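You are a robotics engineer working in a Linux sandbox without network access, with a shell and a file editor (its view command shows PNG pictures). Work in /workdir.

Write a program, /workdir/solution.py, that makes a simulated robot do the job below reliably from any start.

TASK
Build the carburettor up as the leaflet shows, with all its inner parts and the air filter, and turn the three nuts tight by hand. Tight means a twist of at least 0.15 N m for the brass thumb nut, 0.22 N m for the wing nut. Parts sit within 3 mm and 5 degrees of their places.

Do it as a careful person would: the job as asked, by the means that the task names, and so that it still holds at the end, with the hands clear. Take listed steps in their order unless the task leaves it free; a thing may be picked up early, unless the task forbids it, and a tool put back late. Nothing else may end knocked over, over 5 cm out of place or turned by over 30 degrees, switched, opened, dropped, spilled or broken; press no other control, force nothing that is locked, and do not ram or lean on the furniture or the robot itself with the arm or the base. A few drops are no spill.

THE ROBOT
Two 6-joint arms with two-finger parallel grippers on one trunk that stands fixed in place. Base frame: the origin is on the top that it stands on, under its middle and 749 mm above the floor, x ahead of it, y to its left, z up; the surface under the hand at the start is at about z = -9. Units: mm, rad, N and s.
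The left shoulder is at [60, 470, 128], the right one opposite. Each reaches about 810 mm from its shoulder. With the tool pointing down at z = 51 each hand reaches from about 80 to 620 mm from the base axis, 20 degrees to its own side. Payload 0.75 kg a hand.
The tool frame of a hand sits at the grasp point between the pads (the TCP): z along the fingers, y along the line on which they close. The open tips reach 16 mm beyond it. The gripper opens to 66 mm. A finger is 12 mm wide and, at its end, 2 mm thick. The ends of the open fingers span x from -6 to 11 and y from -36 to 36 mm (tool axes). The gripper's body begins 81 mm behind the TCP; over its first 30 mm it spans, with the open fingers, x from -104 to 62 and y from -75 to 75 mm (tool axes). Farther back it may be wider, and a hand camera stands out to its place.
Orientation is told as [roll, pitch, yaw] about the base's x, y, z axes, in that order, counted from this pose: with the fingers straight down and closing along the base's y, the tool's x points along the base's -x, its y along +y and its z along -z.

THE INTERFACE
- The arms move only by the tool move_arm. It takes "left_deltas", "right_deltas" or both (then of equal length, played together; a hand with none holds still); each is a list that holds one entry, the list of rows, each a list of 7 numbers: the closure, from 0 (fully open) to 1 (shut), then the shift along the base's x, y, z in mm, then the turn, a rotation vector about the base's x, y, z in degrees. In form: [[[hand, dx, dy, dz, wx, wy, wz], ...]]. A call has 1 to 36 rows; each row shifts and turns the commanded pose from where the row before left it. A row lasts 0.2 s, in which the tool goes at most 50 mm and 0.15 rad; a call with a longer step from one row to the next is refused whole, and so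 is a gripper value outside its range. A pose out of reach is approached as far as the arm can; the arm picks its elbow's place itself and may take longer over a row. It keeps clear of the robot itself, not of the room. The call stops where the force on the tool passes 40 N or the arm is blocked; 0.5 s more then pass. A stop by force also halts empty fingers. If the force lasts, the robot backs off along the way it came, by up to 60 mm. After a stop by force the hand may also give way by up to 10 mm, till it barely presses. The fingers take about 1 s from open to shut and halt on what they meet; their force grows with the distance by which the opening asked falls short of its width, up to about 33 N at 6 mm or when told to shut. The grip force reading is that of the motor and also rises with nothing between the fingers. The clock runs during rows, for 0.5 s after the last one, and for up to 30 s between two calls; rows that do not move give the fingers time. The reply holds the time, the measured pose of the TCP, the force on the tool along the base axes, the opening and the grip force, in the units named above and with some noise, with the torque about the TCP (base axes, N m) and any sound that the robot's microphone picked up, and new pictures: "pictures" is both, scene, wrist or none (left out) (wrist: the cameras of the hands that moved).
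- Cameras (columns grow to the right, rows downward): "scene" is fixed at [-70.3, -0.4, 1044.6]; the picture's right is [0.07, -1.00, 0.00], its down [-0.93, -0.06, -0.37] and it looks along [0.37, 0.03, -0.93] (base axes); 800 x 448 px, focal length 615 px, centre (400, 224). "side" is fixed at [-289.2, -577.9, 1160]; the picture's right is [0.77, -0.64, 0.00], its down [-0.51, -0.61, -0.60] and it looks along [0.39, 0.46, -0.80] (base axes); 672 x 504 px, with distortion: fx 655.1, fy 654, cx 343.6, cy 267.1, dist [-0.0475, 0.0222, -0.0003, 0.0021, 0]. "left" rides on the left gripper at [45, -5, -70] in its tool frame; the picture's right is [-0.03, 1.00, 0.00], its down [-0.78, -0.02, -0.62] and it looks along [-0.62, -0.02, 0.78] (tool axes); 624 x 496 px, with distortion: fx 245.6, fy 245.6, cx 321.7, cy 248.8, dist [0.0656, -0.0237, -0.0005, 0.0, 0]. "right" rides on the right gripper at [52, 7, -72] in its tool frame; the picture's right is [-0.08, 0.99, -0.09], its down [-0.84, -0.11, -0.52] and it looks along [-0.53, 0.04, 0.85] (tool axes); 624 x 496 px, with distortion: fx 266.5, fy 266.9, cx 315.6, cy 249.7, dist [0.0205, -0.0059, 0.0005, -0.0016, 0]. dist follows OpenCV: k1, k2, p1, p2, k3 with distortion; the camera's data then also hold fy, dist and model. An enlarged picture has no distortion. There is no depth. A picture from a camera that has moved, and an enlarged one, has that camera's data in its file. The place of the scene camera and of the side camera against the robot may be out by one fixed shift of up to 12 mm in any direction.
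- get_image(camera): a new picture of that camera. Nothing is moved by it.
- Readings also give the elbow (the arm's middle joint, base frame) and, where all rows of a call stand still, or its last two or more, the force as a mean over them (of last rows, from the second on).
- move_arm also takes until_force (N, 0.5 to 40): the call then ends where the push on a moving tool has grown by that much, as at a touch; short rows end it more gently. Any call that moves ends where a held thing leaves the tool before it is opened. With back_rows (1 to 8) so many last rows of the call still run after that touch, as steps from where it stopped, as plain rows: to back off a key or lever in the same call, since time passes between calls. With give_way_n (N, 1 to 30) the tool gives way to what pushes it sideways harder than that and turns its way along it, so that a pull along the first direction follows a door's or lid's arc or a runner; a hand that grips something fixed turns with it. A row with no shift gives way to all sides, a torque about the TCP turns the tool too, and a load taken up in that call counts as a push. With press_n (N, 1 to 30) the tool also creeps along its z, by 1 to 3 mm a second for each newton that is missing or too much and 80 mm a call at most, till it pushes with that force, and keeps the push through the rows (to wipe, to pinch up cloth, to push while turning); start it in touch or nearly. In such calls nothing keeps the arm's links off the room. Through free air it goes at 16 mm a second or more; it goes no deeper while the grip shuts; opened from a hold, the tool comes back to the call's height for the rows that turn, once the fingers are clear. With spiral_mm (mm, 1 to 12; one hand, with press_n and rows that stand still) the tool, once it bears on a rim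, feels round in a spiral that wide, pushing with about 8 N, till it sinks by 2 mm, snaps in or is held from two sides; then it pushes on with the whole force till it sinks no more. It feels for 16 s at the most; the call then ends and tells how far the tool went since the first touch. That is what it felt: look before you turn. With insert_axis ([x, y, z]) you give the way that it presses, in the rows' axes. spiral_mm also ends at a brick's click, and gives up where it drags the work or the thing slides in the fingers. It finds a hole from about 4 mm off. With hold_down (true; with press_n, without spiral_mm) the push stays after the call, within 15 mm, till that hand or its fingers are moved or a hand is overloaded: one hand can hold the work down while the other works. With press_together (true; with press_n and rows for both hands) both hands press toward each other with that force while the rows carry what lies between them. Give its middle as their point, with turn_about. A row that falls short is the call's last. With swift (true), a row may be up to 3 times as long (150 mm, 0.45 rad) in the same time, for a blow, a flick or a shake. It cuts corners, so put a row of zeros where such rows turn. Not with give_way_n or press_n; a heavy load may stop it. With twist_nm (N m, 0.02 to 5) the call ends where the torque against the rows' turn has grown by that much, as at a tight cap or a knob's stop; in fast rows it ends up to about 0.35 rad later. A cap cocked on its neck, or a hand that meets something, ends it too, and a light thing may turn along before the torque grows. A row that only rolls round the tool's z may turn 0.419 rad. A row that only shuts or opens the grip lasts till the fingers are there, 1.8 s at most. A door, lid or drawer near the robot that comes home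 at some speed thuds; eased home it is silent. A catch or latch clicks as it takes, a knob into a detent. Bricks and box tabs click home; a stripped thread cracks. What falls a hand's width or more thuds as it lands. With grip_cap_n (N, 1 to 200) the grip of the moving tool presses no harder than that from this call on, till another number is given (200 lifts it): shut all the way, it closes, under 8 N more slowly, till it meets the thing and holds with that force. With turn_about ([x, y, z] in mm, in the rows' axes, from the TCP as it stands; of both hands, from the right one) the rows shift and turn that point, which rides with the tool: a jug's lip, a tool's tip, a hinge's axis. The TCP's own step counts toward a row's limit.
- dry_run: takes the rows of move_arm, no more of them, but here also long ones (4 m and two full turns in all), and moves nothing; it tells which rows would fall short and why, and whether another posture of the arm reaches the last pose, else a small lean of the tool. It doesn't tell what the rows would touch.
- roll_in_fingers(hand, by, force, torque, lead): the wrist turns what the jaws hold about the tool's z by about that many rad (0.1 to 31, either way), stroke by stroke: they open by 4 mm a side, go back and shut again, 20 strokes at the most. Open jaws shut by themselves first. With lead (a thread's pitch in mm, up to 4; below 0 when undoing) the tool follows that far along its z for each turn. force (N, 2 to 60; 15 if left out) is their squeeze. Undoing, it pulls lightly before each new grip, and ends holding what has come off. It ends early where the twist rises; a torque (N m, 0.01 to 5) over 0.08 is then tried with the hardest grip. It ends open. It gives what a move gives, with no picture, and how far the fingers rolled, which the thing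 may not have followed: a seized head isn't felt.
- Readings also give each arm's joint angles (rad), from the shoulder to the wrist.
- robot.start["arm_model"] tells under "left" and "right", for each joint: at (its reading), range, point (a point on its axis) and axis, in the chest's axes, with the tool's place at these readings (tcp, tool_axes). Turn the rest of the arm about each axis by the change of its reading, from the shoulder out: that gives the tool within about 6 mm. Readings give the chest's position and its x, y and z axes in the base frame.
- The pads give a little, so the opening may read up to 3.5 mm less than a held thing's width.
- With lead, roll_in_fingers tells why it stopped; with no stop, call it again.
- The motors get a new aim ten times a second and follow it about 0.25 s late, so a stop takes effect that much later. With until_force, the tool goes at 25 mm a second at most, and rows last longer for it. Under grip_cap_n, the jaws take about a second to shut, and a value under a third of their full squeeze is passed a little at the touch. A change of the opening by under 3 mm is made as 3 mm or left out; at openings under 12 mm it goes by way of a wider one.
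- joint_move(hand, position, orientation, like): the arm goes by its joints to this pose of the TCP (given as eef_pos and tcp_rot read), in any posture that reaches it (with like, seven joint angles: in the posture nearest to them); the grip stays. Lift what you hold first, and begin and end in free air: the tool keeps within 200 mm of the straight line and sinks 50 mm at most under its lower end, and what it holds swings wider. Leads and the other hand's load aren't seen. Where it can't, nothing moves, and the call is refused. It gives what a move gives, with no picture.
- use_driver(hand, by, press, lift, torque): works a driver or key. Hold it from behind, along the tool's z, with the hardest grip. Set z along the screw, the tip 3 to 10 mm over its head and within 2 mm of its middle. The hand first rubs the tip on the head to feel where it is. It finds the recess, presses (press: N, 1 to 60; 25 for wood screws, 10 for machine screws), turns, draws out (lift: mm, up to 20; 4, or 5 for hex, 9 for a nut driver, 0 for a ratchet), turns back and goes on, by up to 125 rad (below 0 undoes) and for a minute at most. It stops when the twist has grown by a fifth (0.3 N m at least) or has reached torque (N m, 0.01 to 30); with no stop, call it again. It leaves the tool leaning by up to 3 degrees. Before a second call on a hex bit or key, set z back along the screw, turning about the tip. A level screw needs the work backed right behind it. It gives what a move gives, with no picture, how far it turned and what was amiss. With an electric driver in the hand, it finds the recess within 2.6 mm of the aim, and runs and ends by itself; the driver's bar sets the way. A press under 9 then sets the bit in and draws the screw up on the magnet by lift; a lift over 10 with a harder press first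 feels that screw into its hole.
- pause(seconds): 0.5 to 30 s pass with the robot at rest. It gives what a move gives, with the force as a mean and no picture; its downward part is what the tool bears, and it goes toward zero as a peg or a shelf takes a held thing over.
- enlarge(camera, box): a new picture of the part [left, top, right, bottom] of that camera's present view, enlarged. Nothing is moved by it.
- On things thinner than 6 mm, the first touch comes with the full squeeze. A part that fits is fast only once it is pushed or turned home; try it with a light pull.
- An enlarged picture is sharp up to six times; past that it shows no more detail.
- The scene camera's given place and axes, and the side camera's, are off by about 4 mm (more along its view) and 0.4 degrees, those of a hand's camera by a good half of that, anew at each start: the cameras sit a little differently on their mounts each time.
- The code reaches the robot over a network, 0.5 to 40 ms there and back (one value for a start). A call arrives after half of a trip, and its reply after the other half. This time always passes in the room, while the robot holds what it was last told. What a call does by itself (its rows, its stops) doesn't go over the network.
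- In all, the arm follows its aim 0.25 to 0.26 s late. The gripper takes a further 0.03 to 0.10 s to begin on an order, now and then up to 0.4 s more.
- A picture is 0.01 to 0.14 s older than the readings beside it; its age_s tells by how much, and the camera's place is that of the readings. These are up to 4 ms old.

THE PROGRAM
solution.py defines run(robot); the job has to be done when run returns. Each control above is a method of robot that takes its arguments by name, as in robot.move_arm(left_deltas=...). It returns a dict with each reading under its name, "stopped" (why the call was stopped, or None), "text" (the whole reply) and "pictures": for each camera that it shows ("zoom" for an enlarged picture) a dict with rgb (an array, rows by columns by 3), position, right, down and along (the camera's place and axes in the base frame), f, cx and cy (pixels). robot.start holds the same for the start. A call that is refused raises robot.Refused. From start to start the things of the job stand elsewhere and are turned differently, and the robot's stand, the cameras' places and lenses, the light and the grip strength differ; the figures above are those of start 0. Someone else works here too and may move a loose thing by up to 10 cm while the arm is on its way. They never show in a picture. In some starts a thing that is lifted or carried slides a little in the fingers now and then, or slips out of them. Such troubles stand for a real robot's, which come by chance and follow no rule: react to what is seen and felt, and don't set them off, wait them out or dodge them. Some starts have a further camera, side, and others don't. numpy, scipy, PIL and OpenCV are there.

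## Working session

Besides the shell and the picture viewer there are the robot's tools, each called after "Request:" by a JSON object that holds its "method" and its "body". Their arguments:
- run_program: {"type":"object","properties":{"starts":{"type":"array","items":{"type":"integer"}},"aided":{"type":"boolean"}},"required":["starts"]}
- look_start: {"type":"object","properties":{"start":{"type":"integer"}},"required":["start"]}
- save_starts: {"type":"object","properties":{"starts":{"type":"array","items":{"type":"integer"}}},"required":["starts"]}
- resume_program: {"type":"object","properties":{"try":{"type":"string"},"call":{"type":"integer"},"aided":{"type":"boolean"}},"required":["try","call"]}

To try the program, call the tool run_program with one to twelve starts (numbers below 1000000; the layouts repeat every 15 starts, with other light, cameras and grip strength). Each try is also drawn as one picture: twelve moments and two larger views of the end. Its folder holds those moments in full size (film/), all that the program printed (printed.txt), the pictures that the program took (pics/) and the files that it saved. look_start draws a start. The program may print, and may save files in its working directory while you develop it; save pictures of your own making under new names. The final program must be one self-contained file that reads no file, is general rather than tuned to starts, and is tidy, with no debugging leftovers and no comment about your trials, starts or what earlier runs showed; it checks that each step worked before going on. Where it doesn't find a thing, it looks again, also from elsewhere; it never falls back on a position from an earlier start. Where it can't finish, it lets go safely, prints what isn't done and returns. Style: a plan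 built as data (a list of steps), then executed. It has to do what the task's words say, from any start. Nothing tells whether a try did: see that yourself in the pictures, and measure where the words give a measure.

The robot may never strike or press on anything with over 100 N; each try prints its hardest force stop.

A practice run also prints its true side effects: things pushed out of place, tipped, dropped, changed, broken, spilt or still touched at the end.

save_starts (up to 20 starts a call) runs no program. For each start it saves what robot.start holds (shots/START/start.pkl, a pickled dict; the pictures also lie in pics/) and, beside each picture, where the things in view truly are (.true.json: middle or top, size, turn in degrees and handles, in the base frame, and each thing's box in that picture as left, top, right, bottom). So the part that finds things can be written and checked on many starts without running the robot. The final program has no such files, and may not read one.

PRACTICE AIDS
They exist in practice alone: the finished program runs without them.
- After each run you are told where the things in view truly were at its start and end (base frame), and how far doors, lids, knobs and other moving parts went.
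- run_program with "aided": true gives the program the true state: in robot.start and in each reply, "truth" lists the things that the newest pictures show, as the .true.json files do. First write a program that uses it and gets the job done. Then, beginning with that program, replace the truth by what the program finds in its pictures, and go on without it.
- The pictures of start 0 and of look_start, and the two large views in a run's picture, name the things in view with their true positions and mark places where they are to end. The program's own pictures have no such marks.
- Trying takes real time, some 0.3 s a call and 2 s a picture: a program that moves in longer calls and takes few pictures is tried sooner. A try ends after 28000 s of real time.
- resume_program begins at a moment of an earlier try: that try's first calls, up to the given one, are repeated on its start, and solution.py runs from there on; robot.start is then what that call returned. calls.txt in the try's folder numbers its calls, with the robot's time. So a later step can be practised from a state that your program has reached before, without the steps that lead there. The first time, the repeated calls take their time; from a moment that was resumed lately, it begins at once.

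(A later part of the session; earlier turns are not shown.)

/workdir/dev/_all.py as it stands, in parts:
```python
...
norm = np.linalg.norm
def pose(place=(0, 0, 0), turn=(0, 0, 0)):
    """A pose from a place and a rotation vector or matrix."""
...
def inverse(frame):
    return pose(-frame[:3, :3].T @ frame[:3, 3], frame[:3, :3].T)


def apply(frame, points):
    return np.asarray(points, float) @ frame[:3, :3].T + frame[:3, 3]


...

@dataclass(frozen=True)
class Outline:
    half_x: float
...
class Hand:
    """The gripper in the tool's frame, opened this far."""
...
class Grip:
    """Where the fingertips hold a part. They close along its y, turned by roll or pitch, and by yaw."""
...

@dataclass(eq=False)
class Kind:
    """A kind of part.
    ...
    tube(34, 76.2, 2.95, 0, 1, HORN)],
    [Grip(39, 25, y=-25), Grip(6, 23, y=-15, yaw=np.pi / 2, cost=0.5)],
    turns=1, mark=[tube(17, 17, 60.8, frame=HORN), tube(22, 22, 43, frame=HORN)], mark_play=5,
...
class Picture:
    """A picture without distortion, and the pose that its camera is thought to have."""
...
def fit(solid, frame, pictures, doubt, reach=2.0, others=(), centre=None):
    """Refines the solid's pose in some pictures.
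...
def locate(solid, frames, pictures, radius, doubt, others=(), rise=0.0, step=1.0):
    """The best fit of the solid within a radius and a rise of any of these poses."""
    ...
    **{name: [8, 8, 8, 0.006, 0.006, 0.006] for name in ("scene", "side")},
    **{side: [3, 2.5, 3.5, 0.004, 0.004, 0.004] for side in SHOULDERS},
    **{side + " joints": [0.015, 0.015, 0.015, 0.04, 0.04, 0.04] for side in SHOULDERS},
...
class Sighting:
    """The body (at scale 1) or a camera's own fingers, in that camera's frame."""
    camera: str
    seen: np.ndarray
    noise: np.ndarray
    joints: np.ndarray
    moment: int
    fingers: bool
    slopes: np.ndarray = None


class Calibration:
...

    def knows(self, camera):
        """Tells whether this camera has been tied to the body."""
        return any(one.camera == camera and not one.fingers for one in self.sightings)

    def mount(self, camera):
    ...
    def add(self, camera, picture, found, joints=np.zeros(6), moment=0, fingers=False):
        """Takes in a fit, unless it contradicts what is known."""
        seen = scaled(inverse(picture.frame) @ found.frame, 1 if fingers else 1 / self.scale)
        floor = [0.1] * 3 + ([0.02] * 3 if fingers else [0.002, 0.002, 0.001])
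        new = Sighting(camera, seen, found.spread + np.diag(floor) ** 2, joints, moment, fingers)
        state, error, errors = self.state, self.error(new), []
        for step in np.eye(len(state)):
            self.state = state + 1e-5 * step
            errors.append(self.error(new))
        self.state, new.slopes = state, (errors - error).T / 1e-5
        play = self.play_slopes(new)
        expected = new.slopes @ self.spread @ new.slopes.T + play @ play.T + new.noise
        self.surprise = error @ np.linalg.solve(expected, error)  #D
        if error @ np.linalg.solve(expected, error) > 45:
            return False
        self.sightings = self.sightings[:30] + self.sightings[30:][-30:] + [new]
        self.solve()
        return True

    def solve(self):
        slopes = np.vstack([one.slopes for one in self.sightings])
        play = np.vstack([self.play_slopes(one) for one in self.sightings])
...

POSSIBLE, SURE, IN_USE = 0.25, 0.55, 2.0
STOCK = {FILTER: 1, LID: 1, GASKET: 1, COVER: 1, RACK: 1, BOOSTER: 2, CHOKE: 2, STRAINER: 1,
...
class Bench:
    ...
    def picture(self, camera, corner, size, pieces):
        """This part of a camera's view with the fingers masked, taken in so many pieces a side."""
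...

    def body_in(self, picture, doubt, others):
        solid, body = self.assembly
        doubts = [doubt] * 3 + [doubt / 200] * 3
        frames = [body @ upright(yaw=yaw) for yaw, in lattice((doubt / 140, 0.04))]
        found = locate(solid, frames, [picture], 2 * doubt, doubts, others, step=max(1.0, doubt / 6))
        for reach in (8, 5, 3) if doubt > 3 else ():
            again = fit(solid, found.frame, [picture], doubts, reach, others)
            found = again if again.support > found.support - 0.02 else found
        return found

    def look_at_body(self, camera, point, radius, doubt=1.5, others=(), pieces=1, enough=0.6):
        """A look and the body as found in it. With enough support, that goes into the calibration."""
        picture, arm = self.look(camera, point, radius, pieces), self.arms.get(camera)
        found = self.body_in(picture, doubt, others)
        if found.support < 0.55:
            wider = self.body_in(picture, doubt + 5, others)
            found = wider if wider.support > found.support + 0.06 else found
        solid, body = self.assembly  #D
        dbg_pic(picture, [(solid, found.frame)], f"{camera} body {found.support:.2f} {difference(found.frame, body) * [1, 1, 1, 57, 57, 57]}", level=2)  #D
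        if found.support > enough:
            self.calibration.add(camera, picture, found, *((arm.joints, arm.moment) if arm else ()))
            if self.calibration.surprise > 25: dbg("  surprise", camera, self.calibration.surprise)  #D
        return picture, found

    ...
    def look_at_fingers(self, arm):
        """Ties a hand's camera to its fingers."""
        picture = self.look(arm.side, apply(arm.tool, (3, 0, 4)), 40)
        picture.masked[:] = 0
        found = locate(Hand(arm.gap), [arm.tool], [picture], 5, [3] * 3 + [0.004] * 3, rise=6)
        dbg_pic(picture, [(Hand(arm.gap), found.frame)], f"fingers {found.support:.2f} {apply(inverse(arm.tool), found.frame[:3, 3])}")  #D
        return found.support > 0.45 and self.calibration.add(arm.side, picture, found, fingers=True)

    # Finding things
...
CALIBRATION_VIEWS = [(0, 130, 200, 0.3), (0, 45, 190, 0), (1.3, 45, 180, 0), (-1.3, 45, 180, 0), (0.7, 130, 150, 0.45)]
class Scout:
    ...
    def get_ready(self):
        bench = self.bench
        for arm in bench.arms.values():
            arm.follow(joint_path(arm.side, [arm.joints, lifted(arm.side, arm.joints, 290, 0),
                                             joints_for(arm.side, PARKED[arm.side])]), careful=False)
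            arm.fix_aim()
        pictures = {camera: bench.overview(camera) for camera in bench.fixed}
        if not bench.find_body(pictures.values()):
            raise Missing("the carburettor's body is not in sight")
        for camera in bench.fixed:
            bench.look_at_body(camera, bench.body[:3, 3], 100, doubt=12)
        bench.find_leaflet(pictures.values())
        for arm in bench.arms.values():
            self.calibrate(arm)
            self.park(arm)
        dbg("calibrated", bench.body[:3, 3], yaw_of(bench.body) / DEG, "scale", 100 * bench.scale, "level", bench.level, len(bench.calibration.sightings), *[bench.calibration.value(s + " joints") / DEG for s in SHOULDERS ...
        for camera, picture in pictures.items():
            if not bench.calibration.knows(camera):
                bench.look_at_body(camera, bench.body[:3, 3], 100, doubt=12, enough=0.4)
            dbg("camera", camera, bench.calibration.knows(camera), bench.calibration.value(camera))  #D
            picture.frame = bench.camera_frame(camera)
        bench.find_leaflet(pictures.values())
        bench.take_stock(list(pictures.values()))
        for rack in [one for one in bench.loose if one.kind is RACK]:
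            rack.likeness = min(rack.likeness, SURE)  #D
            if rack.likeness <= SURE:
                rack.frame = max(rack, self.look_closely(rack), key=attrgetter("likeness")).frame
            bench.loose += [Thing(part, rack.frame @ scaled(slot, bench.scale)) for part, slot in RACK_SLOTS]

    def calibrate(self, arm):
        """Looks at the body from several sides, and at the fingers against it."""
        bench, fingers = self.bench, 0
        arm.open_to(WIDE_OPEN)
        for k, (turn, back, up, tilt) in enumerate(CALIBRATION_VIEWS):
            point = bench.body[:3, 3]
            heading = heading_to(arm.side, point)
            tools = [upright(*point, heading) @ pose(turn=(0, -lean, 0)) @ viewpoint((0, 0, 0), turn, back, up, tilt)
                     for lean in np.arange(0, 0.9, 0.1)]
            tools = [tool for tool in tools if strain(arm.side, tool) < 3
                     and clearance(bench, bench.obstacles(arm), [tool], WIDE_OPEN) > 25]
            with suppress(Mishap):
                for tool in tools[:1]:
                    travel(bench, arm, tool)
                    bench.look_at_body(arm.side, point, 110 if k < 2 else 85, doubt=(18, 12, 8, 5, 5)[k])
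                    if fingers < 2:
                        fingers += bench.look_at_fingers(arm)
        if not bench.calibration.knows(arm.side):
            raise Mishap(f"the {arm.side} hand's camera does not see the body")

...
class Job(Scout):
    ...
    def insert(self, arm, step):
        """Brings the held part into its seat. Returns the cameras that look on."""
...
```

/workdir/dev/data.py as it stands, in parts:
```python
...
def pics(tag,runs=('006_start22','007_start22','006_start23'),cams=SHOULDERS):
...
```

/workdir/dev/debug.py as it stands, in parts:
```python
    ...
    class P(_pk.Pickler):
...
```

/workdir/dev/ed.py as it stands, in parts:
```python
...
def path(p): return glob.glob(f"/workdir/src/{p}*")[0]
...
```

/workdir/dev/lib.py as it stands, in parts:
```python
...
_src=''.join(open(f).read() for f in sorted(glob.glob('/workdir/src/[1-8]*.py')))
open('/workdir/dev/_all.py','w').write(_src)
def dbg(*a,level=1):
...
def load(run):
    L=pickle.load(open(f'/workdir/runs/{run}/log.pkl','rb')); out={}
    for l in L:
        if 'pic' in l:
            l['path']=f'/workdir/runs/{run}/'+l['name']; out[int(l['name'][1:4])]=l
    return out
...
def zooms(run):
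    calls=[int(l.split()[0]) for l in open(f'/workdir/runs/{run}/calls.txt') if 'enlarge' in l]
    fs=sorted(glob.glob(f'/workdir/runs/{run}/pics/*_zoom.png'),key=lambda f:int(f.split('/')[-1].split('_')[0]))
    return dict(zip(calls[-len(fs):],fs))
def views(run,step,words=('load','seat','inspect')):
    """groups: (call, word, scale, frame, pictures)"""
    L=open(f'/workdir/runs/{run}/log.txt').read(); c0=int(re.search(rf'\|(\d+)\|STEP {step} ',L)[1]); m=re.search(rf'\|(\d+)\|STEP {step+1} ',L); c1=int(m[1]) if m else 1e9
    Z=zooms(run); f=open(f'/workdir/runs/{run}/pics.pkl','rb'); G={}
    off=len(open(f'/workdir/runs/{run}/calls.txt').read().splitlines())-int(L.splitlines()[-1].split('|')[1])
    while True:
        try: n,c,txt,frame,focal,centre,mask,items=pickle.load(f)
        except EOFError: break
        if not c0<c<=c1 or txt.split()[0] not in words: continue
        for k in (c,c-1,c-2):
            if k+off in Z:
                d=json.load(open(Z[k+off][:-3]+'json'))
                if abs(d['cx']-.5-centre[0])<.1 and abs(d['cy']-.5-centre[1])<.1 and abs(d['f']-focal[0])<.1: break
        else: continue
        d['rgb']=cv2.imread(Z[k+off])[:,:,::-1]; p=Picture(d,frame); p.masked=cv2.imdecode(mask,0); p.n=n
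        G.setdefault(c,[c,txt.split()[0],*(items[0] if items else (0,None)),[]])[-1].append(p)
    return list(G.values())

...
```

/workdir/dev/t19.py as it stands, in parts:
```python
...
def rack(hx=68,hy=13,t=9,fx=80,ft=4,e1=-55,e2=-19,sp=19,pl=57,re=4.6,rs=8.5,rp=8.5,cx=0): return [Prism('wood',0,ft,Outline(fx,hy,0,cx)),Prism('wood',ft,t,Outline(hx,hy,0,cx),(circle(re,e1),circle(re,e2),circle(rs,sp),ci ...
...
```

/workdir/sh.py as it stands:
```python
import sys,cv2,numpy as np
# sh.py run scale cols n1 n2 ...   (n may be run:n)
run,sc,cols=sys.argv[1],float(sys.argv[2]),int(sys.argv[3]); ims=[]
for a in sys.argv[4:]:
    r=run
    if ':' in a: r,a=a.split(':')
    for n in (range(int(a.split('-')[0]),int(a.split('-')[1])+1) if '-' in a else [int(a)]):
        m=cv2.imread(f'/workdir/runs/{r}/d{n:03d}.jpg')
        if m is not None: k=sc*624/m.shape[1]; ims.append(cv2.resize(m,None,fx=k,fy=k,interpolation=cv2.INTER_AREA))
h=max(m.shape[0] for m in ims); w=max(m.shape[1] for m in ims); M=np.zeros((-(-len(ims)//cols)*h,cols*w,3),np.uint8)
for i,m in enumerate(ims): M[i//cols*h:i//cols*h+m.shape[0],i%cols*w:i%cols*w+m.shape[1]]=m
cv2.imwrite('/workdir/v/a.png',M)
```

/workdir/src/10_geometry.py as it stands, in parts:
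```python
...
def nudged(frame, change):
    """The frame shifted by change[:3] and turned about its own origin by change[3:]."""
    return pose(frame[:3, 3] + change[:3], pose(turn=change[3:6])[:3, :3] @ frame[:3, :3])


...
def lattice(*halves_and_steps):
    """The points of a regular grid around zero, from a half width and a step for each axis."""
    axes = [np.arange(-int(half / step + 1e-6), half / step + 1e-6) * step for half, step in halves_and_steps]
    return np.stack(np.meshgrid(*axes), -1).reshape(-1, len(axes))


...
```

View /workdir/v/a.png

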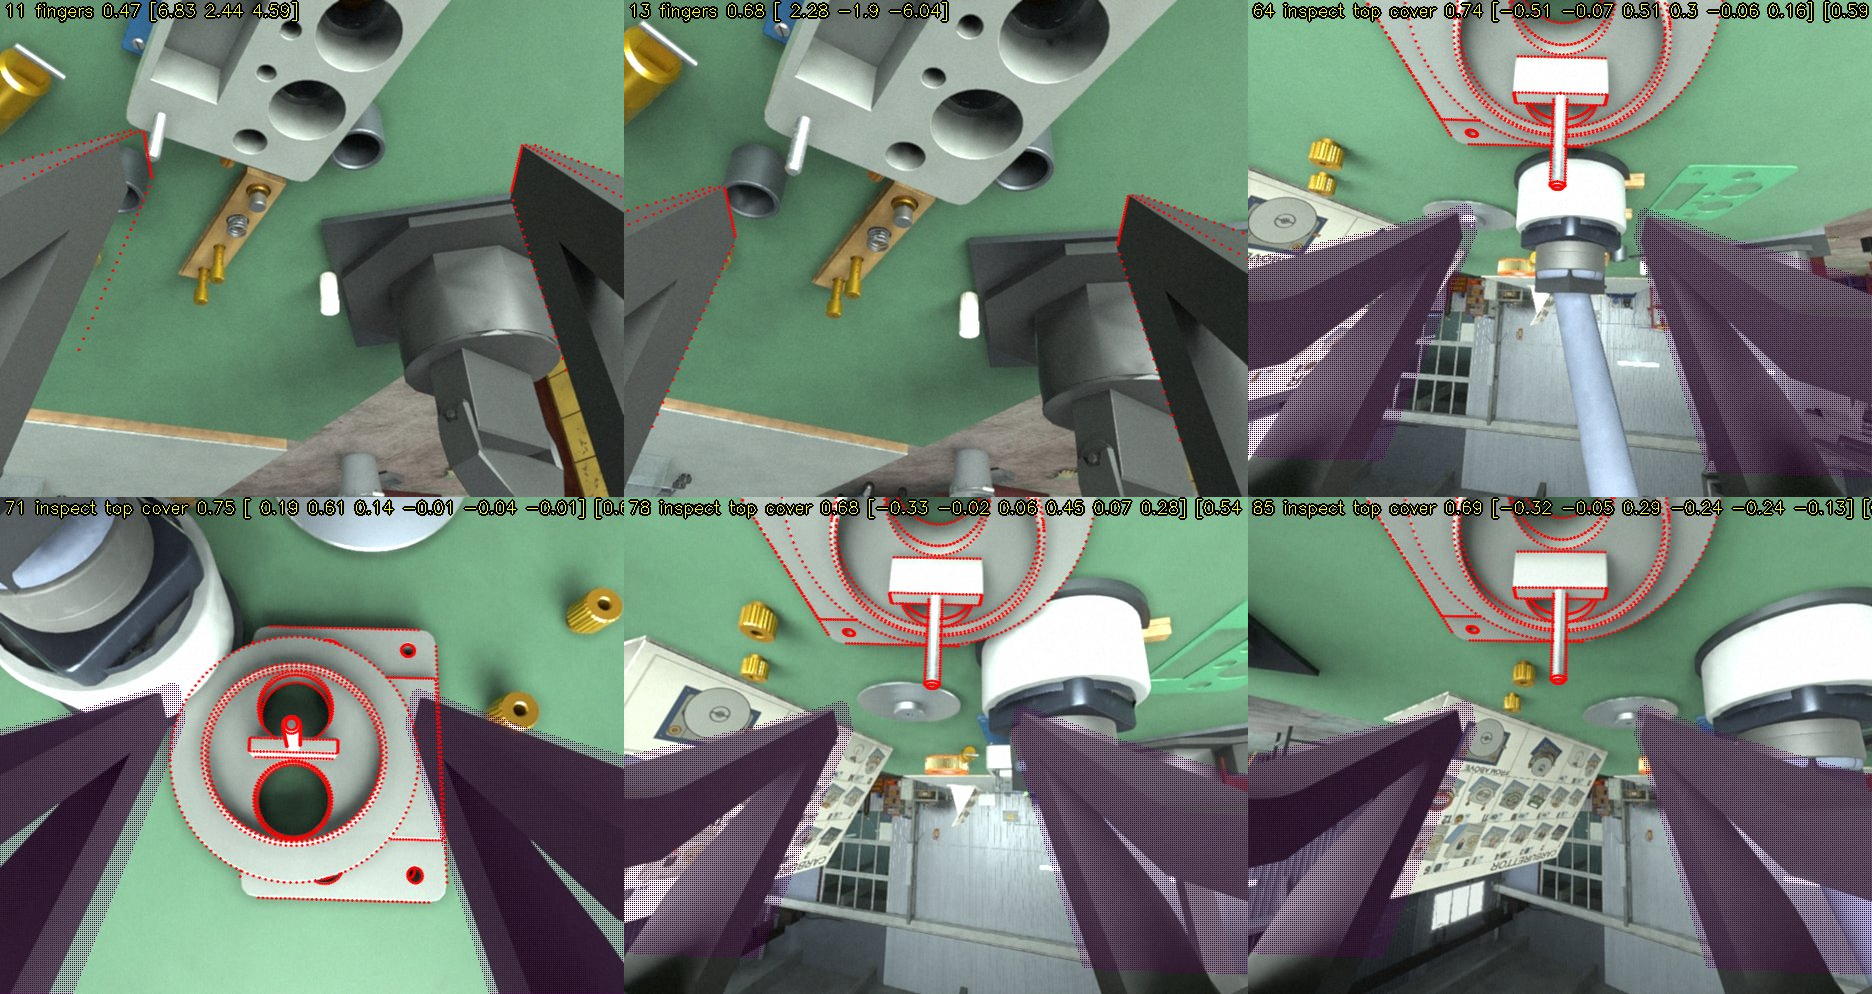

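```bash
cd /workdir && cat > dev/finfit.py <<'EOF'
import sys; sys.path.insert(0,'/workdir/dev')
from lib import *
def finpics(run):
    Z=zooms(run); f=open(f'/workdir/runs/{run}/pics.pkl','rb'); out=[]
    while True:
        try: n,c,txt,frame,focal,centre,mask,items=pickle.load(f)
        except EOFError: break
        if c>60: break
        w=txt.split()
        if w[0]!='fingers': continue
        d=json.load(open(Z[c][:-3]+'json')); assert abs(d['cx']-.5-centre[0])<.1
        d['rgb']=cv2.imread(Z[c])[:,:,::-1]; p=Picture(d,frame,w[0]); p.n=n
        off=np.array(txt[txt.index('[')+1:-1].split(),float)
        out.append((p,items[0][1],items[0][1]@pose(-off),float(w[1])))
    return out
H=Hand(66.)
def a(p,t): return locate(H,[t],[p],5,[3]*3+[.004]*3,rise=6)
def b(p,t): return locate(H,[t],[p],12,[4]*3+[.004]*3,rise=9)
def c(p,t): return locate(H,[t],[p],12,[4]*3+[.004]*3,rise=9,step=.7)
rng=np.random.default_rng(0); R=[]
for run in sorted(glob.glob('/workdir/runs/04[04]_*')+glob.glob('/workdir/runs/036_*')):
    run=run.split('/')[-1]; P=finpics(run)
    for p,fr,prior,sup in P[:4]:
        best=max((fn(p,fr) for fn in (a,c)),key=attrgetter('support'))
        for k,t in enumerate([prior,best.frame@pose(rng.normal(size=3)*[4.5,2.5,3.5])]):
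            r=[]
            for fn in (a,b,c):
                t0=time.time(); f=fn(p,t); r+=[f.support,norm((f.frame-best.frame)[:3,3]),time.time()-t0]
            R.append(r)
            if max(r[1::3])>.7 and (k==0 or max(r[4::3])>.7): print(run,p.n,k,apply(inverse(t),best.frame[:3,3]),np.array(r),flush=True)
R=np.array(R); print(len(R),(R[:,1::3]>.7).sum(0),R[:,2::3].mean(0), np.sort(R[R[:,7]<.7,6])[:8])
EOF
python dev/finfit.py
```

```text
044_start209 11 0 [ 8.91  0.65 -1.47] [0.5  7.1  0.02 0.69 0.   0.05 0.69 0.01 0.1 ]
044_start239 11 0 [10.25 -0.45 -2.98] [0.39 6.69 0.02 0.78 0.01 0.05 0.78 0.01 0.09]
044_start239 13 0 [ 9.6  -0.52 -2.14] [0.53 6.52 0.02 0.77 0.01 0.05 0.77 0.01 0.09]
176 [12  0  0] [0.02 0.05 0.09] [0.6  0.6  0.63 0.63 0.63 0.64 0.64 0.64]
```

```bash
cd /workdir && cp -r src src_bak9 && cat > /tmp/e1.py <<'EOF'
import sys; sys.path.insert(0,'/workdir/dev'); from ed import *
sub('75','''            rack.likeness = min(rack.likeness, SURE)  #D
''','')
sub('40','''@dataclass
class Sighting:''','''@dataclass(eq=False)
class Sighting:''')
sub('40','''    fingers: bool
    slopes''','''    fingers: bool
    support: float
    slopes''')
sub('40','[3, 2.5, 3.5, 0.004','[4, 2.5, 3.5, 0.004')
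sub('40','''    def knows(self, camera):
        """Tells whether this camera has been tied to the body."""
        return any(one.camera == camera and not one.fingers for one in self.sightings)
''','''    def seen_by(self, camera, fingers=False):
        return [one for one in self.sightings if (one.camera, one.fingers) == (camera, fingers)]

    def knows(self, camera):
        """Tells whether this camera has been tied to the body."""
        return bool(self.seen_by(camera))
''')
sub('40','''        """Takes in a fit, unless it contradicts what is known."""''','''        """Takes in a fit. If it contradicts what is known, it has to beat all earlier ones, and replaces them."""''')
sub('40','joints, moment, fingers)\n        state','joints, moment, fingers, found.support)\n        state')
sub('40','''        if error @ np.linalg.solve(expected, error) > 45:
            return False
        self.sightings = self.sightings[:30] + self.sightings[30:][-30:] + [new]
        self.solve()
        return True
''','''        if error @ np.linalg.solve(expected, error) > 45:
            rivals = self.seen_by(camera, fingers)
            if new.support < max((one.support for one in rivals), default=0.64) + 0.08:
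                return
            self.sightings = [one for one in self.sightings if one not in rivals]
        self.sightings = self.sightings[:30] + self.sightings[30:][-30:] + [new]
        self.solve()
''')
sub('60','''    def body_in(self, picture, doubt, others):
        solid, body = self.assembly
''','''    def body_in(self, picture, doubt, others):
        """The body in a picture. Its flat top looks alike at two tilts, so a poor fit is tried at others."""
        solid, body = self.assembly
''')
sub('60','''            again = fit(solid, found.frame, [picture], doubts, reach, others)
''','''            lean = 0.07 * (doubt > 7 and found.support < CLEAR)
            again = max((fit(solid, nudged(found.frame, np.r_[0, 0, 0, tilt, 0]), [picture], doubts, reach, others)
                         for tilt in lattice((lean, 0.07), (lean, 0.07))), key=attrgetter("support"))
''')
sub('60','POSSIBLE, SURE, IN_USE = 0.25, 0.55, 2.0','POSSIBLE, SURE, CLEAR, IN_USE = 0.25, 0.55, 0.72, 2.0')
sub('60','''        if found.support < 0.55:
            wider = self.body_in(picture, doubt + 5, others)''','''        if found.support < (CLEAR if doubt > 3 else SURE):
            wider = self.body_in(picture, 1.5 * doubt + 4.25, others)''')
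sub('60','apply(arm.tool, (3, 0, 4)), 40)','apply(arm.tool, (3, 0, 4)), 42)')
sub('60','[picture], 5, [3] * 3 + [0.004] * 3, rise=6)','[picture], 12, [4] * 3 + [0.004] * 3, rise=9)')
sub('60','''        return found.support > 0.45 and self.calibration.add(arm.side, picture, found, fingers=True)
''','''        if found.support > 0.5:
            self.calibration.add(arm.side, picture, found, fingers=True)
''')
sub('75','''        bench, fingers = self.bench, 0
''','''        bench, seen = self.bench, partial(self.bench.calibration.seen_by, arm.side)
''')
sub('75','''        for k, (turn, back, up, tilt) in enumerate(CALIBRATION_VIEWS):''','''        for turn, back, up, tilt in CALIBRATION_VIEWS:''')
sub('75','''                    bench.look_at_body(arm.side, point, 110 if k < 2 else 85, doubt=(18, 12, 8, 5, 5)[k])
                    if fingers < 2:
                        fingers += bench.look_at_fingers(arm)
        if not bench.calibration.knows(arm.side):''','''                    bench.look_at_body(arm.side, point, 110 if len(seen()) < 2 else 85,
                                       doubt=(18, 12, 8, 5, 5)[len(seen())], enough=0.68)
                    if len(seen(fingers=True)) < 2:
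                        bench.look_at_fingers(arm)
        if not seen():''')
sub('25','Grip(39, 25, y=-25)','Grip(39, 23.5, y=-25)')
EOF
python /tmp/e1.py; sed -n '/^def lattice/,/^$/p' src/10_geometry.py; python sh.py 044_start196 1.0 3 48 49 52 53 21 24
```

```text
def lattice(*halves_and_steps):
    """The points of a regular grid around zero, from a half width and a step for each axis."""
    axes = [np.arange(-int(half / step + 1e-6), half / step + 1e-6) * step for half, step in halves_and_steps]
    return np.stack(np.meshgrid(*axes), -1).reshape(-1, len(axes))
```

View /workdir/v/a.png

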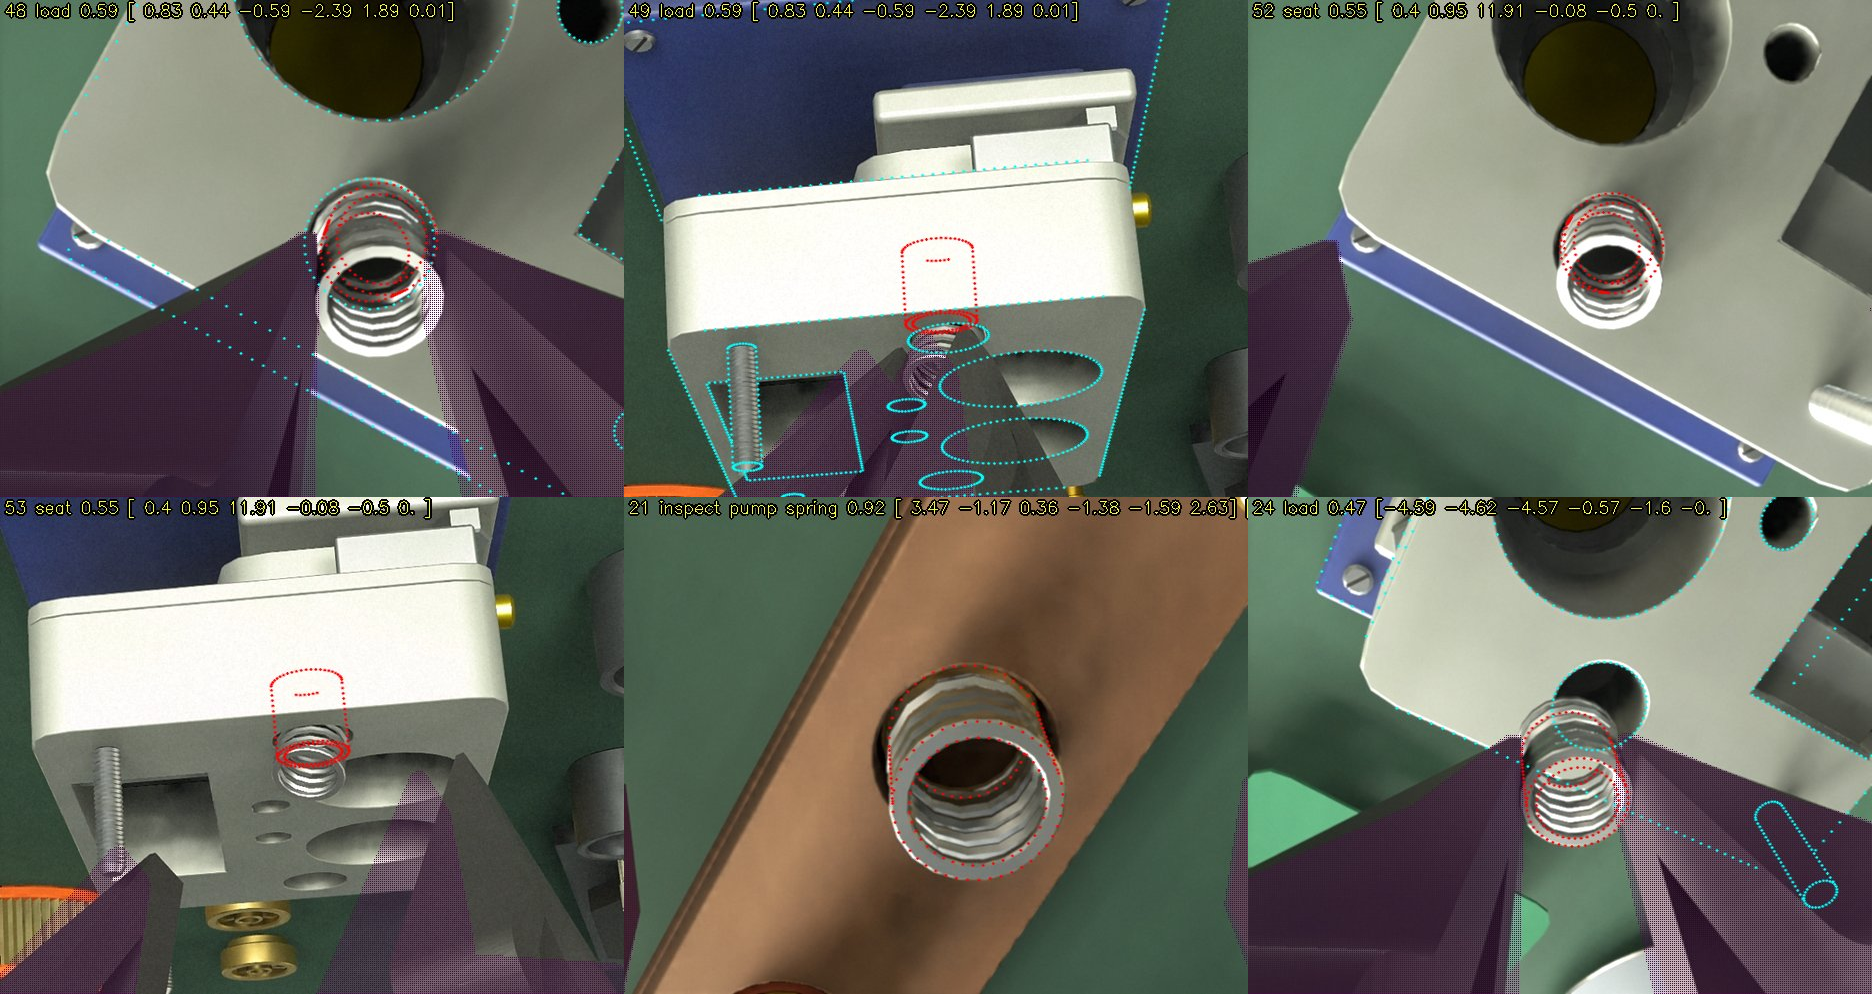

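```bash
cd /workdir && cat src/90_plan.py; for r in runs/029_* runs/034_* runs/036_* runs/040_* runs/044_*; do echo -n "$(basename $r) "; ./lg $(basename $r) 1 6 6 | grep -E "seat|height" | cut -d'|' -f2 | tr '\n' ' '; echo; done | cut -c1-200
```

```text
PLAN = [
    Step(CHOKE, on=BODY, seat=upright(23, -25, -26), depth=26),
    Step(CHOKE, on=BODY, seat=upright(-23, -25, -26), depth=26),
    Step(BOOSTER, on=BODY, seat=upright(23, -25, -1), depth=5),
    Step(BOOSTER, on=BODY, seat=upright(-23, -25, -1), depth=5),
    Step(EMULSION, on=BODY, seat=upright(12, 1, -25.3), depth=25.3),
    Step(EMULSION, on=BODY, seat=upright(-12, 1, -25.3), depth=25.3),
    Step(SPRING, on=BODY, seat=upright(53, -9, -26), depth=26, sunk=True),
    Step(PLUNGER, on=BODY, seat=upright(53, -9, -10), depth=10),
    Step(STRAINER, on=BODY, seat=upright(-53, -9, -25.6), depth=25.6),
    Step(FLOAT, on=BODY, seat=upright(0, 29, -26), depth=26),
    Step(GASKET, on=BODY, seat=upright(0, 0, 0), depth=25.7),
    Step(COVER, on=BODY, seat=upright(0, 0, 1.6), depth=24.1),
    Step(THUMB_NUT, on=BODY, seat=upright(57, 34, 13.5), depth=12.2),
    Step(THUMB_NUT, on=BODY, seat=upright(-57, 34, 13.5), depth=12.2),
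    Step(FILTER, on=COVER, seat=upright(0, -25, 17), depth=5),
    Step(LID, on=COVER, seat=upright(0, -25, 50.5), depth=25.7),
    Step(WING_NUT, on=COVER, seat=upright(0, -25, 67.3), depth=8.9),
]


def run(robot):
    job, steps = Job(robot), list(PLAN)
    if dbg_resume(job): Job.get_ready = lambda self: None  #D
    steps = steps[FIRST:]  #D
    try:
        job.get_ready()
        while steps:
            if dbg_step(job, steps[0]): return  #D
            if not job.carry_out(steps[0]):
                if DROPS: dbg("FAILED"); job.clear_hands(); job.last_seen = None; steps.pop(0); continue  #D
                break
            steps.pop(0)
        job.clear_hands()
    except Mishap as mishap:
        print(f"Trouble: {mishap}.")
    left = ", ".join(step.kind.name for step in steps)
    print(f"Not done: {left}." if steps else "The carburettor is built up.")
    dbg("RESULT", len(steps), "left")  #D
029_start135   height 15.32 enough 21.00 0.60   pic 154 seat 0.65 [-0.04 0.04 -0.41 -0.17 -0.94 0. ] 
029_start137   height 15.43 enough 21.00 0.81   pic 170 seat 0.74 [ 0.02 -0.02 -0.26 -1.29 -0.73 0. ] 
029_start138   height 11.65 enough 19.65 0.76   pic 175 seat 0.70 [ 0.25 0.07 -0.12 -0.77 0.05 0. ] 
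029_start139   height 17.59 enough 21.00 0.79   pic 211 seat 0.74 [-0.14 -0.52 0.53 -1.6 -0.64 0. ] 
029_start141   height 18.37 enough 19.50 0.89   pic 207 seat 0.83 [-0.17 -0.29 -0.19 0.1 -0.86 0. ] 
029_start146   height 16.61 enough 21.00 0.60   pic 249 seat 0.33 [-0.08 0.18 -0.5 -0.14 -0.25 0. ] 
029_start147   height 18.71 enough 22.24 0.90   pic 183 seat 0.85 [ 0.26 -0.11 -0.35 -1.22 1.03 0. ] 
029_start148   height 20.07 enough 22.50 0.71   pic 175 seat 0.42 [ 0.04 -0.39 10.53 -0.57 0.65 0. ] 
034_start156   height 17.21 enough 21.00 0.81   pic 163 seat 0.76 [ 0.36 0.68 1.31 -1.18 -0.69 0. ] 
034_start158   height 15.41 enough 19.57 0.77   pic 175 seat 0.72 [ 0.11 -0.58 -2.31 -1.04 0.35 0. ] 
034_start160   height 12.65 enough 20.25 0.79   pic 227 seat 0.72 [ 0.5 0.24 0.25 -1.52 0.31 0. ] 
034_start162   height 19.33 enough 22.24 0.78   pic 171 seat 0.73 [ 0.43 -0.23 0.07 1.9 0.29 0. ] 
036_start150   height 19.23 enough 21.00 0.83   pic 163 seat 0.74 [ 0.38 0.06 -0.45 -0.97 -1.35 0. ] 
036_start151   height 13.25 enough 19.50 0.76   pic 155 seat 0.77 [ 0.31 0.54 1.6 -0.95 0.71 0. ] 
036_start152   height 18.61 enough 21.00 0.85   pic 170 seat 0.81 [-0.19 -0.43 -0.18 -1.78 -0.15 0. ] 
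036_start153   height 14.98 enough 21.00 0.73   pic 155 seat 0.60 [-0.08 -0.16 -0.09 -0.68 -1.32 0. ] 
036_start154   height 17.33 enough 21.00 0.89   pic 159 seat 0.76 [-0.07 -0.11 -0.19 -1.6 -0.37 0. ] 
036_start155   height 13.34 enough 19.50 0.61   pic 175 seat 0.78 [-0.02 0.11 -0.46 -0.23 -0.78 0. ] 
036_start157   height 15.20 enough 19.50 0.77   pic 243 seat 0.90 [-0.37 -0.04 -0.43 0.26 -0.58 0. ] 
036_start159   height 16.52 enough 20.30 0.63   pic 223 seat 0.65 [ 0.23 0.07 -0.17 -1.82 -0.4 0. ] 
040_start166   height 15.44 enough 21.00 0.83   pic 167 seat 0.75 [-0.42 -0.05 -0.05 0.1 -1.13 0. ] 
040_start173   height 14.82 enough 19.54 0.79   pic 163 seat 0.67 [-0.28 -0.04 -0.6 -1.03 -0.5 0. ] 
040_start175   height 19.67 enough 22.50 0.82   pic 170 seat 0.77 [ 0.2 0.2 -0.64 -1.39 -0.46 0. ] 
040_start176   height 16.59 enough 21.00 0.64   pic 151 seat 0.57 [-0.1 -0.04 0.73 -1.49 -1.32 0. ] 
040_start178   height 19.54 enough 21.00 0.70   pic 163 seat 0.31 [-0.13 0.06 -0.36 -0. -0.27 0. ] 
040_start179   height 23.03 enough 19.96 0.58   height 18.09 enough 21.00 0.76   pic 187 seat 0.75 [ 0.01 -0.22 -0.37 -0.63 -0.17 0. ] 
040_start186   height 19.99 enough 19.50 0.70   height 19.67 enough 21.00 0.85   pic 207 seat 0.75 [ 0.84 -0.97 -2.36 -1.51 -0.51 0. ] 
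040_start191   height 19.69 enough 21.00 0.79   pic 247 seat 0.55 [-0. -0.03 -0.1 -0.54 -0.28 0. ] 
044_start196   height 5.23 enough 9.00 0.59   pic 52 seat 0.55 [ 0.4 0.95 11.91 -0.08 -0.5 0. ] 
044_start209   height 18.46 enough 21.00 0.77   pic 39 seat 0.84 [ 0.34 0.25 -0.7 -0.15 -0.05 0. ] 
044_start211   height 14.52 enough 19.50 0.83   pic 41 seat 0.79 [ 0.25 -0.19 -0.22 -1.18 0.14 0. ] 
044_start220   height 16.02 enough 21.00 0.72   pic 40 seat 0.75 [-0.09 -0.09 -0.33 -1.26 -0.15 0. ] 
044_start224   height 14.40 enough 19.93 0.82   pic 37 seat 0.83 [ 0.11 0.29 -0.72 -0.7 0.32 0. ] 
044_start239   height 12.90 enough 20.17 0.71   pic 43 seat 0.64 [-0.28 -0.11 0.17 0.13 -0.47 0. ] 
```

```bash
cd /workdir && ./build.py final && awk 'length>120' solution.py; python -m pyflakes solution.py 2>&1 | head; ./build.py 11 11
```

```text
2489 lines
python3.13: No module named pyflakes
2671 lines
```

Request:
{"method": "run_program", "body": {"starts": [196,209]}}

```text
start 196: the program ran to its end; ended at 173 s after 97 calls; force stops 0; side effects: none; picture: runs/045_start196/film.png
truly, at the start (base frame, mm): brass emulsion tube middle [216.0, 371.0, 14.0], turned -103.0 degrees; brass emulsion tube middle [208.0, 338.0, 14.0], turned -103.0 degrees; pump spring middle [200.0, 304.0, 4.0], turned -103.0 degrees; pump plunger middle [192.0, 270.0, 7.0], turned -103.0 degrees; fuel strainer middle [140.0, 368.0, 10.0], turned -88.0 degrees; grey choke tube middle [122.0, 164.0, 7.0], turned -102.0 degrees; grey choke tube middle [140.0, 305.0, 7.0], turned -79.0 degrees; booster venturi middle [287.0, 381.0, 0.0], turned -105.0 degrees; booster venturi middle [306.0, 466.0, 0.0], turned -92.0 degrees; brass float middle [380.0, 223.0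, 8.0], turned -119.0 degrees; green gasket middle [150.0, -63.0, 5.0], turned -111.0 degrees; top cover middle [50.0, -249.0, 29.0], turned -110.0 degrees; filter element middle [389.0, 387.0, 11.0], turned -94.0 degrees; filter lid middle [281.0, -81.0, 1.0], turned -108.0 degrees; brass thumb nut middle [384.0, -154.0, 2.0], turned -142.0 degrees; brass thumb nut middle [352.0, -250.0, 2.0], turned -86.0 degrees
truly, at the end (base frame, mm): brass emulsion tube middle [216.0, 371.0, 14.0], turned -103.0 degrees; brass emulsion tube middle [208.0, 338.0, 14.0], turned -103.0 degrees; pump spring middle [200.0, 304.0, 4.0], turned -103.0 degrees; pump plunger middle [192.0, 270.0, 7.0], turned -103.0 degrees; fuel strainer middle [140.0, 368.0, 10.0], turned -88.0 degrees; grey choke tube middle [122.0, 164.0, 7.0], turned -102.0 degrees; grey choke tube middle [140.0, 305.0, 7.0], turned -79.0 degrees; booster venturi middle [287.0, 381.0, 0.0], turned -105.0 degrees; booster venturi middle [306.0, 466.0, 0.0], turned -92.0 degrees; brass float middle [380.0, 223.0, 8.0], turned -119.0 degrees; green gasket middle [150.0, -63.0, 5.0], turned -111.0 degrees; top cover middle [193.0, 117.0, 96.0], turned -103.0 degrees; filter element middle [389.0, 387.0, 11.0], turned -94.0 degrees; filter lid middle [281.0, -81.0, 1.0], turned -108.0 degrees; brass thumb nut middle [384.0, -154.0, 2.0], turned -142.0 degrees; brass thumb nut middle [352.0, -250.0, 2.0], turned -86.0 degrees

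start 209: the program ran to its end; ended at 431 s after 231 calls; force stops 0; side effects: none; picture: runs/045_start209/film.png
truly, at the start (base frame, mm): brass emulsion tube middle [271.0, 396.0, 16.0], turned -129.0 degrees; brass emulsion tube middle [249.0, 369.0, 16.0], turned -129.0 degrees; pump spring middle [226.0, 340.0, 6.0], turned -129.0 degrees; pump plunger middle [203.0, 311.0, 9.0], turned -129.0 degrees; fuel strainer middle [176.0, 443.0, 12.0], turned -156.0 degrees; grey choke tube middle [131.0, 267.0, 9.0], turned -152.0 degrees; grey choke tube middle [285.0, 276.0, 9.0], turned -125.0 degrees; booster venturi middle [355.0, 350.0, 2.0], turned -148.0 degrees; booster venturi middle [407.0, 404.0, 2.0], turned -94.0 degrees; brass float middle [309.0, 195.0, 9.0], turned -151.0 degrees; green gasket middle [-75.0, 126.0, -5.0], turned -136.0 degrees; top cover middle [-91.0, -108.0, 31.0], turned -137.0 degrees; filter element middle [458.0, 253.0, 13.0], turned -129.0 degrees; filter lid middle [166.0, -24.0, 3.0], turned -98.0 degrees; brass thumb nut middle [163.0, -176.0, 4.0], turned -136.0 degrees; brass thumb nut middle [89.0, -175.0, 4.0], turned -124.0 degrees
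truly, at the end (base frame, mm): brass emulsion tube middle [271.0, 396.0, 16.0], turned -129.0 degrees; brass emulsion tube middle [249.0, 369.0, 16.0], turned -129.0 degrees; pump spring middle [226.0, 340.0, 6.0], turned -129.0 degrees; pump plunger middle [203.0, 311.0, 9.0], turned -129.0 degrees; fuel strainer middle [176.0, 443.0, 12.0], turned -156.0 degrees; grey choke tube middle [131.0, 267.0, 9.0], turned -152.0 degrees; grey choke tube middle [285.0, 276.0, 9.0], turned -125.0 degrees; booster venturi middle [355.0, 350.0, 2.0], turned -148.0 degrees; booster venturi middle [407.0, 404.0, 2.0], turned -94.0 degrees; brass float middle [309.0, 195.0, 9.0], turned -151.0 degrees; green gasket middle [-75.0, 126.0, -5.0], turned -136.0 degrees; top cover middle [140.0, 176.0, 101.0], turned -129.0 degrees; filter element middle [458.0, 253.0, 13.0], turned -129.0 degrees; filter lid middle [166.0, -24.0, 3.0], turned -98.0 degrees; brass thumb nut middle [163.0, -176.0, 4.0], turned -136.0 degrees; brass thumb nut middle [89.0, -175.0, 4.0], turned -124.0 degrees
```

```bash
cd /workdir; for r in 045_start196 045_start209; do ./lg $r 2 -1 -1 | grep -E "pic|surprise|calibrated|camera|\[\(\(" | cut -c1-200;  ./lg $r 1 11 11 | cut -c1-200; done
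```

```text
25|  pic 1 scene body 0.82 [ 3.43 3.41 -22.32 -0.41 -0.25 0.13]
26|  pic 2 side body 0.61 [ 7.7 2.47 -2.12 -0.13 0.03 -0.37]
26|leaflet [((280.0), (-285.0), (150.0)), ((235.0), (-175.0), (140.0))]
29|  pic 3 left body 0.79 [-10.26 -24.25 17.38 -3.92 1.98 1.31]
30|  pic 4 fingers 0.72 [ 2.79 0.36 -2.62]
32|  pic 5 left body 0.82 [0.19 1.22 1.87 0.35 0.33 0.01]
33|  pic 6 fingers 0.75 [-0.01 -0.05 -0.06]
35|  pic 7 left body 0.82 [ 0.37 1.22 0.45 0.32 0.07 -0.12]
37|  pic 8 left body 0.85 [ 0.18 -0.16 -0.09 0.21 -0.5 0.04]
39|  pic 9 left body 0.84 [-0.24 -0.52 0.11 -0.09 0.03 -0.07]
43|  pic 10 right body 0.82 [ 1.69 24.24 12.21 4.36 -1.85 -1.12]
44|  pic 11 fingers 0.70 [-2.69 -2.09 1.4 ]
46|  pic 12 right body 0.85 [-0.79 0.13 0.72 0.26 -1.24 -0.13]
47|  pic 13 fingers 0.70 [-0.05 -0.15 0.11]
49|  pic 14 right body 0.80 [-0.82 0.44 -0.6 0.9 0.3 0.03]
51|  pic 15 right body 0.89 [-0.57 0.26 -0.1 0.4 -0.74 -0.06]
53|  pic 16 right body 0.80 [ 0.03 -0.93 -1.81 -0.41 -1.12 -0.16]
53|  surprise right 31.24
54|calibrated [200.36 113.85 59.73] -103.64 scale 92.80 level -7.09 16 [-1.38 0.67 -0.2 3.23 2.04 -0.05] [-1.23 0.65 -0.44 1.59 4.8 -1.87]
54|camera scene True [-4.92 -3.99 -4.55 0. 0. -0.01]
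54|camera side True [ 0.95 -1.38 -2.86 0. -0. -0. ]
54|leaflet [((230.0), (-80.0), (130.0)), ((230.0), (-165.0), (135.0))]
54|filter element [((0.78), ([381., 385., 12.]))]
54|filter lid [((0.81), ([270., -81., 4.]))]
54|gasket [((0.91), ([139., -62., 5.]))]
54|top cover [((0.75), ([ 38., -249., 29.]))]
54|rack [((0.74), ([196., 321., -3.]))]
54|booster venturi [((0.66), ([299., 466., -1.])), ((0.63), ([279., 381., -0.]))]
54|choke tube [((0.72), ([113., 164., 6.])), ((0.69), ([132., 306., 6.]))]
54|fuel strainer [((0.75), ([132., 370., 9.]))]
54|thumb nut [((0.71), ([ 340., -252., 1.])), ((0.69), ([ 373., -156., 1.]))]
54|float [((0.74), ([371., 222., 8.]))]
54|wing nut [((0.54), ([386., 496., 1.]))]
54|  pic 17 stock
54|  pic 18 stock
54|STEP 11 top cover t=79 cpu=52
54|  plan top cover 2.33 right [ 2.01 -0.4 1.21 -0.76 0.51 1.41] tilt 28.35
56|  pic 19 inspect top cover 0.72 [-0.38 3.94 4.09 0.03 -0.45 0.07] [0.6 0.15]
59|  pic 20 inspect top cover 0.74 [-1.27 0.73 0.11 0.11 0.19 0.07] [0.59 0.1 ]
64|  shut 36.80 of 36.19
70|  surprise left 28.07
70|  line up [ -1.54 -3.52 -17.9 -1.59 -0.26 0.21] support 0.65
78|  line up [-1.58 0.84 2.13 0.35 -0.29 -0.04] support 0.66
81|  line up [-0.5 0.23 0.06 0.18 0.08 0.06] support 0.63
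84|  line up [-0.47 -0.2 0.56 0.23 0.15 -0.16] support 0.65
87|  line up [-0.06 0.21 0.76 0.24 -0.11 -0.1 ] support 0.64
88|  down to 14.34 left [ 0.2 0.3 -0.3 0.15 -0.12 0.04]
89|  down to 0.00 left [-0.04 -0.12 -1.91 -0.01 -0.03 0.24]
91|  height 1.44 enough 3.00 0.64
97|  pic 47 seat 0.60 [ 0.22 -0.08 -0.68 -0.25 -0.01 0.28]
25|  pic 1 scene body 0.89 [-0.97 0.11 4.03 0.37 -0.21 -0.03]
26|  pic 2 side body 0.82 [ 9.91 5.76 -7.73 -0.01 -0.11 0.28]
26|leaflet [((265.0), (-100.0), (305.0)), ((270.0), (-90.0), (145.0))]
29|  pic 3 left body 0.87 [40. 12.08 1.3 2.47 -7.75 -1.79]
30|  pic 4 fingers 0.72 [ 0.47 2.1 -1.86]
32|  pic 5 left body 0.88 [-1.03 -2.13 -0.48 -0.25 -0.9 -0.04]
33|  pic 6 fingers 0.71 [-0.03 0.08 0.04]
35|  pic 7 left body 0.88 [-0.09 -0.2 -0.35 -0.06 -0.26 -0.24]
37|  pic 8 left body 0.94 [-0.77 -0.22 -0.1 -0.14 -0.01 -0.05]
39|  pic 9 left body 0.86 [-0.48 -0.28 -0.28 -0.22 0.35 -0.23]
43|  pic 10 right body 0.80 [19.76 3.33 3.74 -1.63 -4.22 1.41]
44|  pic 11 fingers 0.69 [10.9 0.62 -1.81]
46|  pic 12 right body 0.78 [-0.65 0.53 -1.22 -0.13 -0.07 -0.05]
47|  pic 13 fingers 0.67 [ 0.09 0.07 -0.07]
49|  pic 14 right body 0.79 [-1.14 1.67 0.17 -0.54 0.88 0.36]
51|  pic 15 right body 0.85 [ 0.4 0. -0.5 -0.22 -0.57 -0.07]
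53|  pic 16 right body 0.87 [-0.83 -0.19 -0.47 -0.31 0.37 0.07]
55|calibrated [154.21 164.49 65.82] -128.50 scale 95.80 level -3.16 16 [ 3.23 -1.38 0.99 -8.18 0.45 1.52] [-1.03 -0.86 1.41 4.17 -1.34 0.72]
55|camera scene True [10.01 7.61 -7.76 -0. 0. 0.01]
55|camera side True [ 1.79 0.36 -1.89 0. 0. 0. ]
55|leaflet [((265.0), (-95.0), (305.0)), ((265.0), (-85.0), (150.0))]
55|filter element [((0.8), ([454., 252., 21.]))]
55|filter lid [((0.79), ([166., -23., 8.]))]
55|gasket [((0.97), ([-74., 126., 3.]))]
55|rack [((0.72), ([238., 353., 1.]))]
55|booster venturi [((0.65), ([354., 350., 4.])), ((0.64), ([406., 403., 4.]))]
55|choke tube [((0.76), ([285., 276., 11.])), ((0.74), ([132., 267., 11.]))]
55|fuel strainer [((0.76), ([175., 440., 13.]))]
55|thumb nut [((0.67), ([ 164., -176., 5.])), ((0.67), ([ 92., -174., 6.]))]
55|float [((0.73), ([310., 195., 11.]))]
55|wing nut [((0.65), ([454., 446., 5.]))]
55|  pic 17 stock
55|  pic 18 stock
55|STEP 11 top cover t=84 cpu=52
75|  pic 19 search [] [[ -92. -332. -3.] [ -62. -258. -3.] [ -80. -152. -3.]]
75|  pic 20 search [] [[400. 455. -3.] [-52. 25. -3.] [-38. 110. -3.]]
94|  TRACE 1 cpu=65
94|  pic 23 trace 0.09 [ -75.46 -383.83 47.79] lean 5
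112|  TRACE 2 cpu=89
112|  pic 26 trace 0.02 [ -51.73 -226.21 59.43] lean 27
130|  TRACE 3 cpu=112
130|  pic 29 trace 0.14 [ -86.88 -119.49 51.99] lean 26
148|  TRACE 4 cpu=135
148|  pic 32 trace 0.04 [390.05 424.71 28.52] lean 10
166|  TRACE 5 cpu=161
166|  pic 35 trace 0.05 [-71.68 -22.71 46.39] lean 23
184|  TRACE 6 cpu=183
184|  pic 38 trace 0.06 [-33.88 82.52 53.48] lean 116
186|  pic 39 search [(0.62), (0.31)] [[ -80. -175. -3.] [ -12. -310. -3.] [ -98. -118. -3.]]
188|  pic 40 confirm top cover 0.65 [ -74.58 -123.03 -5.24] [ 0.72 1.88 -3.97 -0.22 -0.33 0.34]
188|  plan top cover 2.81 right [ 2.34 0.34 0.44 -0.93 1.04 2.18] tilt 43.72
190|  pic 41 inspect top cover 0.73 [ 0.01 2.37 1.88 0.33 -0.19 0.05] [0.57 0.15]
193|  pic 42 inspect top cover 0.74 [-0.34 -0.07 -0.01 0.2 -0.11 0.18] [0.59 0.14]
199|  shut 38.50 of 37.36
206|  surprise left 46.88
206|  line up [ -0.09 1.4 -13.01 -0.77 -0.37 -0.01] support 0.66
213|  surprise left 45.95
213|  line up [ 0.27 0.1 1.88 0.17 -0.21 0.19] support 0.66
219|  surprise left 47.06
219|  line up [-0.21 0.42 -0.38 0.07 0.07 0.04] support 0.66
220|  down to 15.09 left [ 0.12 -0.6 -4.81 -0.22 0.63 -0.57]
222|  surprise left 48.50
222|  height 20.56 enough 3.00 0.65
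223|    TEXT stopped in row 12 (right hand): it sank and bears again, or is held from two sides; the commanded pose is now the measured one ['the right tool went since the first touch: [0.9, -0.9, -23
223|  pressed [132.29 177.37 103.84]
225|  surprise left 56.96
225|  height after press -2.71 0.64 [ 0.33 0.42 -2.71 0.79 0.17 -0.2 ]
231|  pic 60 seat 0.62 [ 0.31 1.55 -1.67 0.96 -0.19 -0.32]
```

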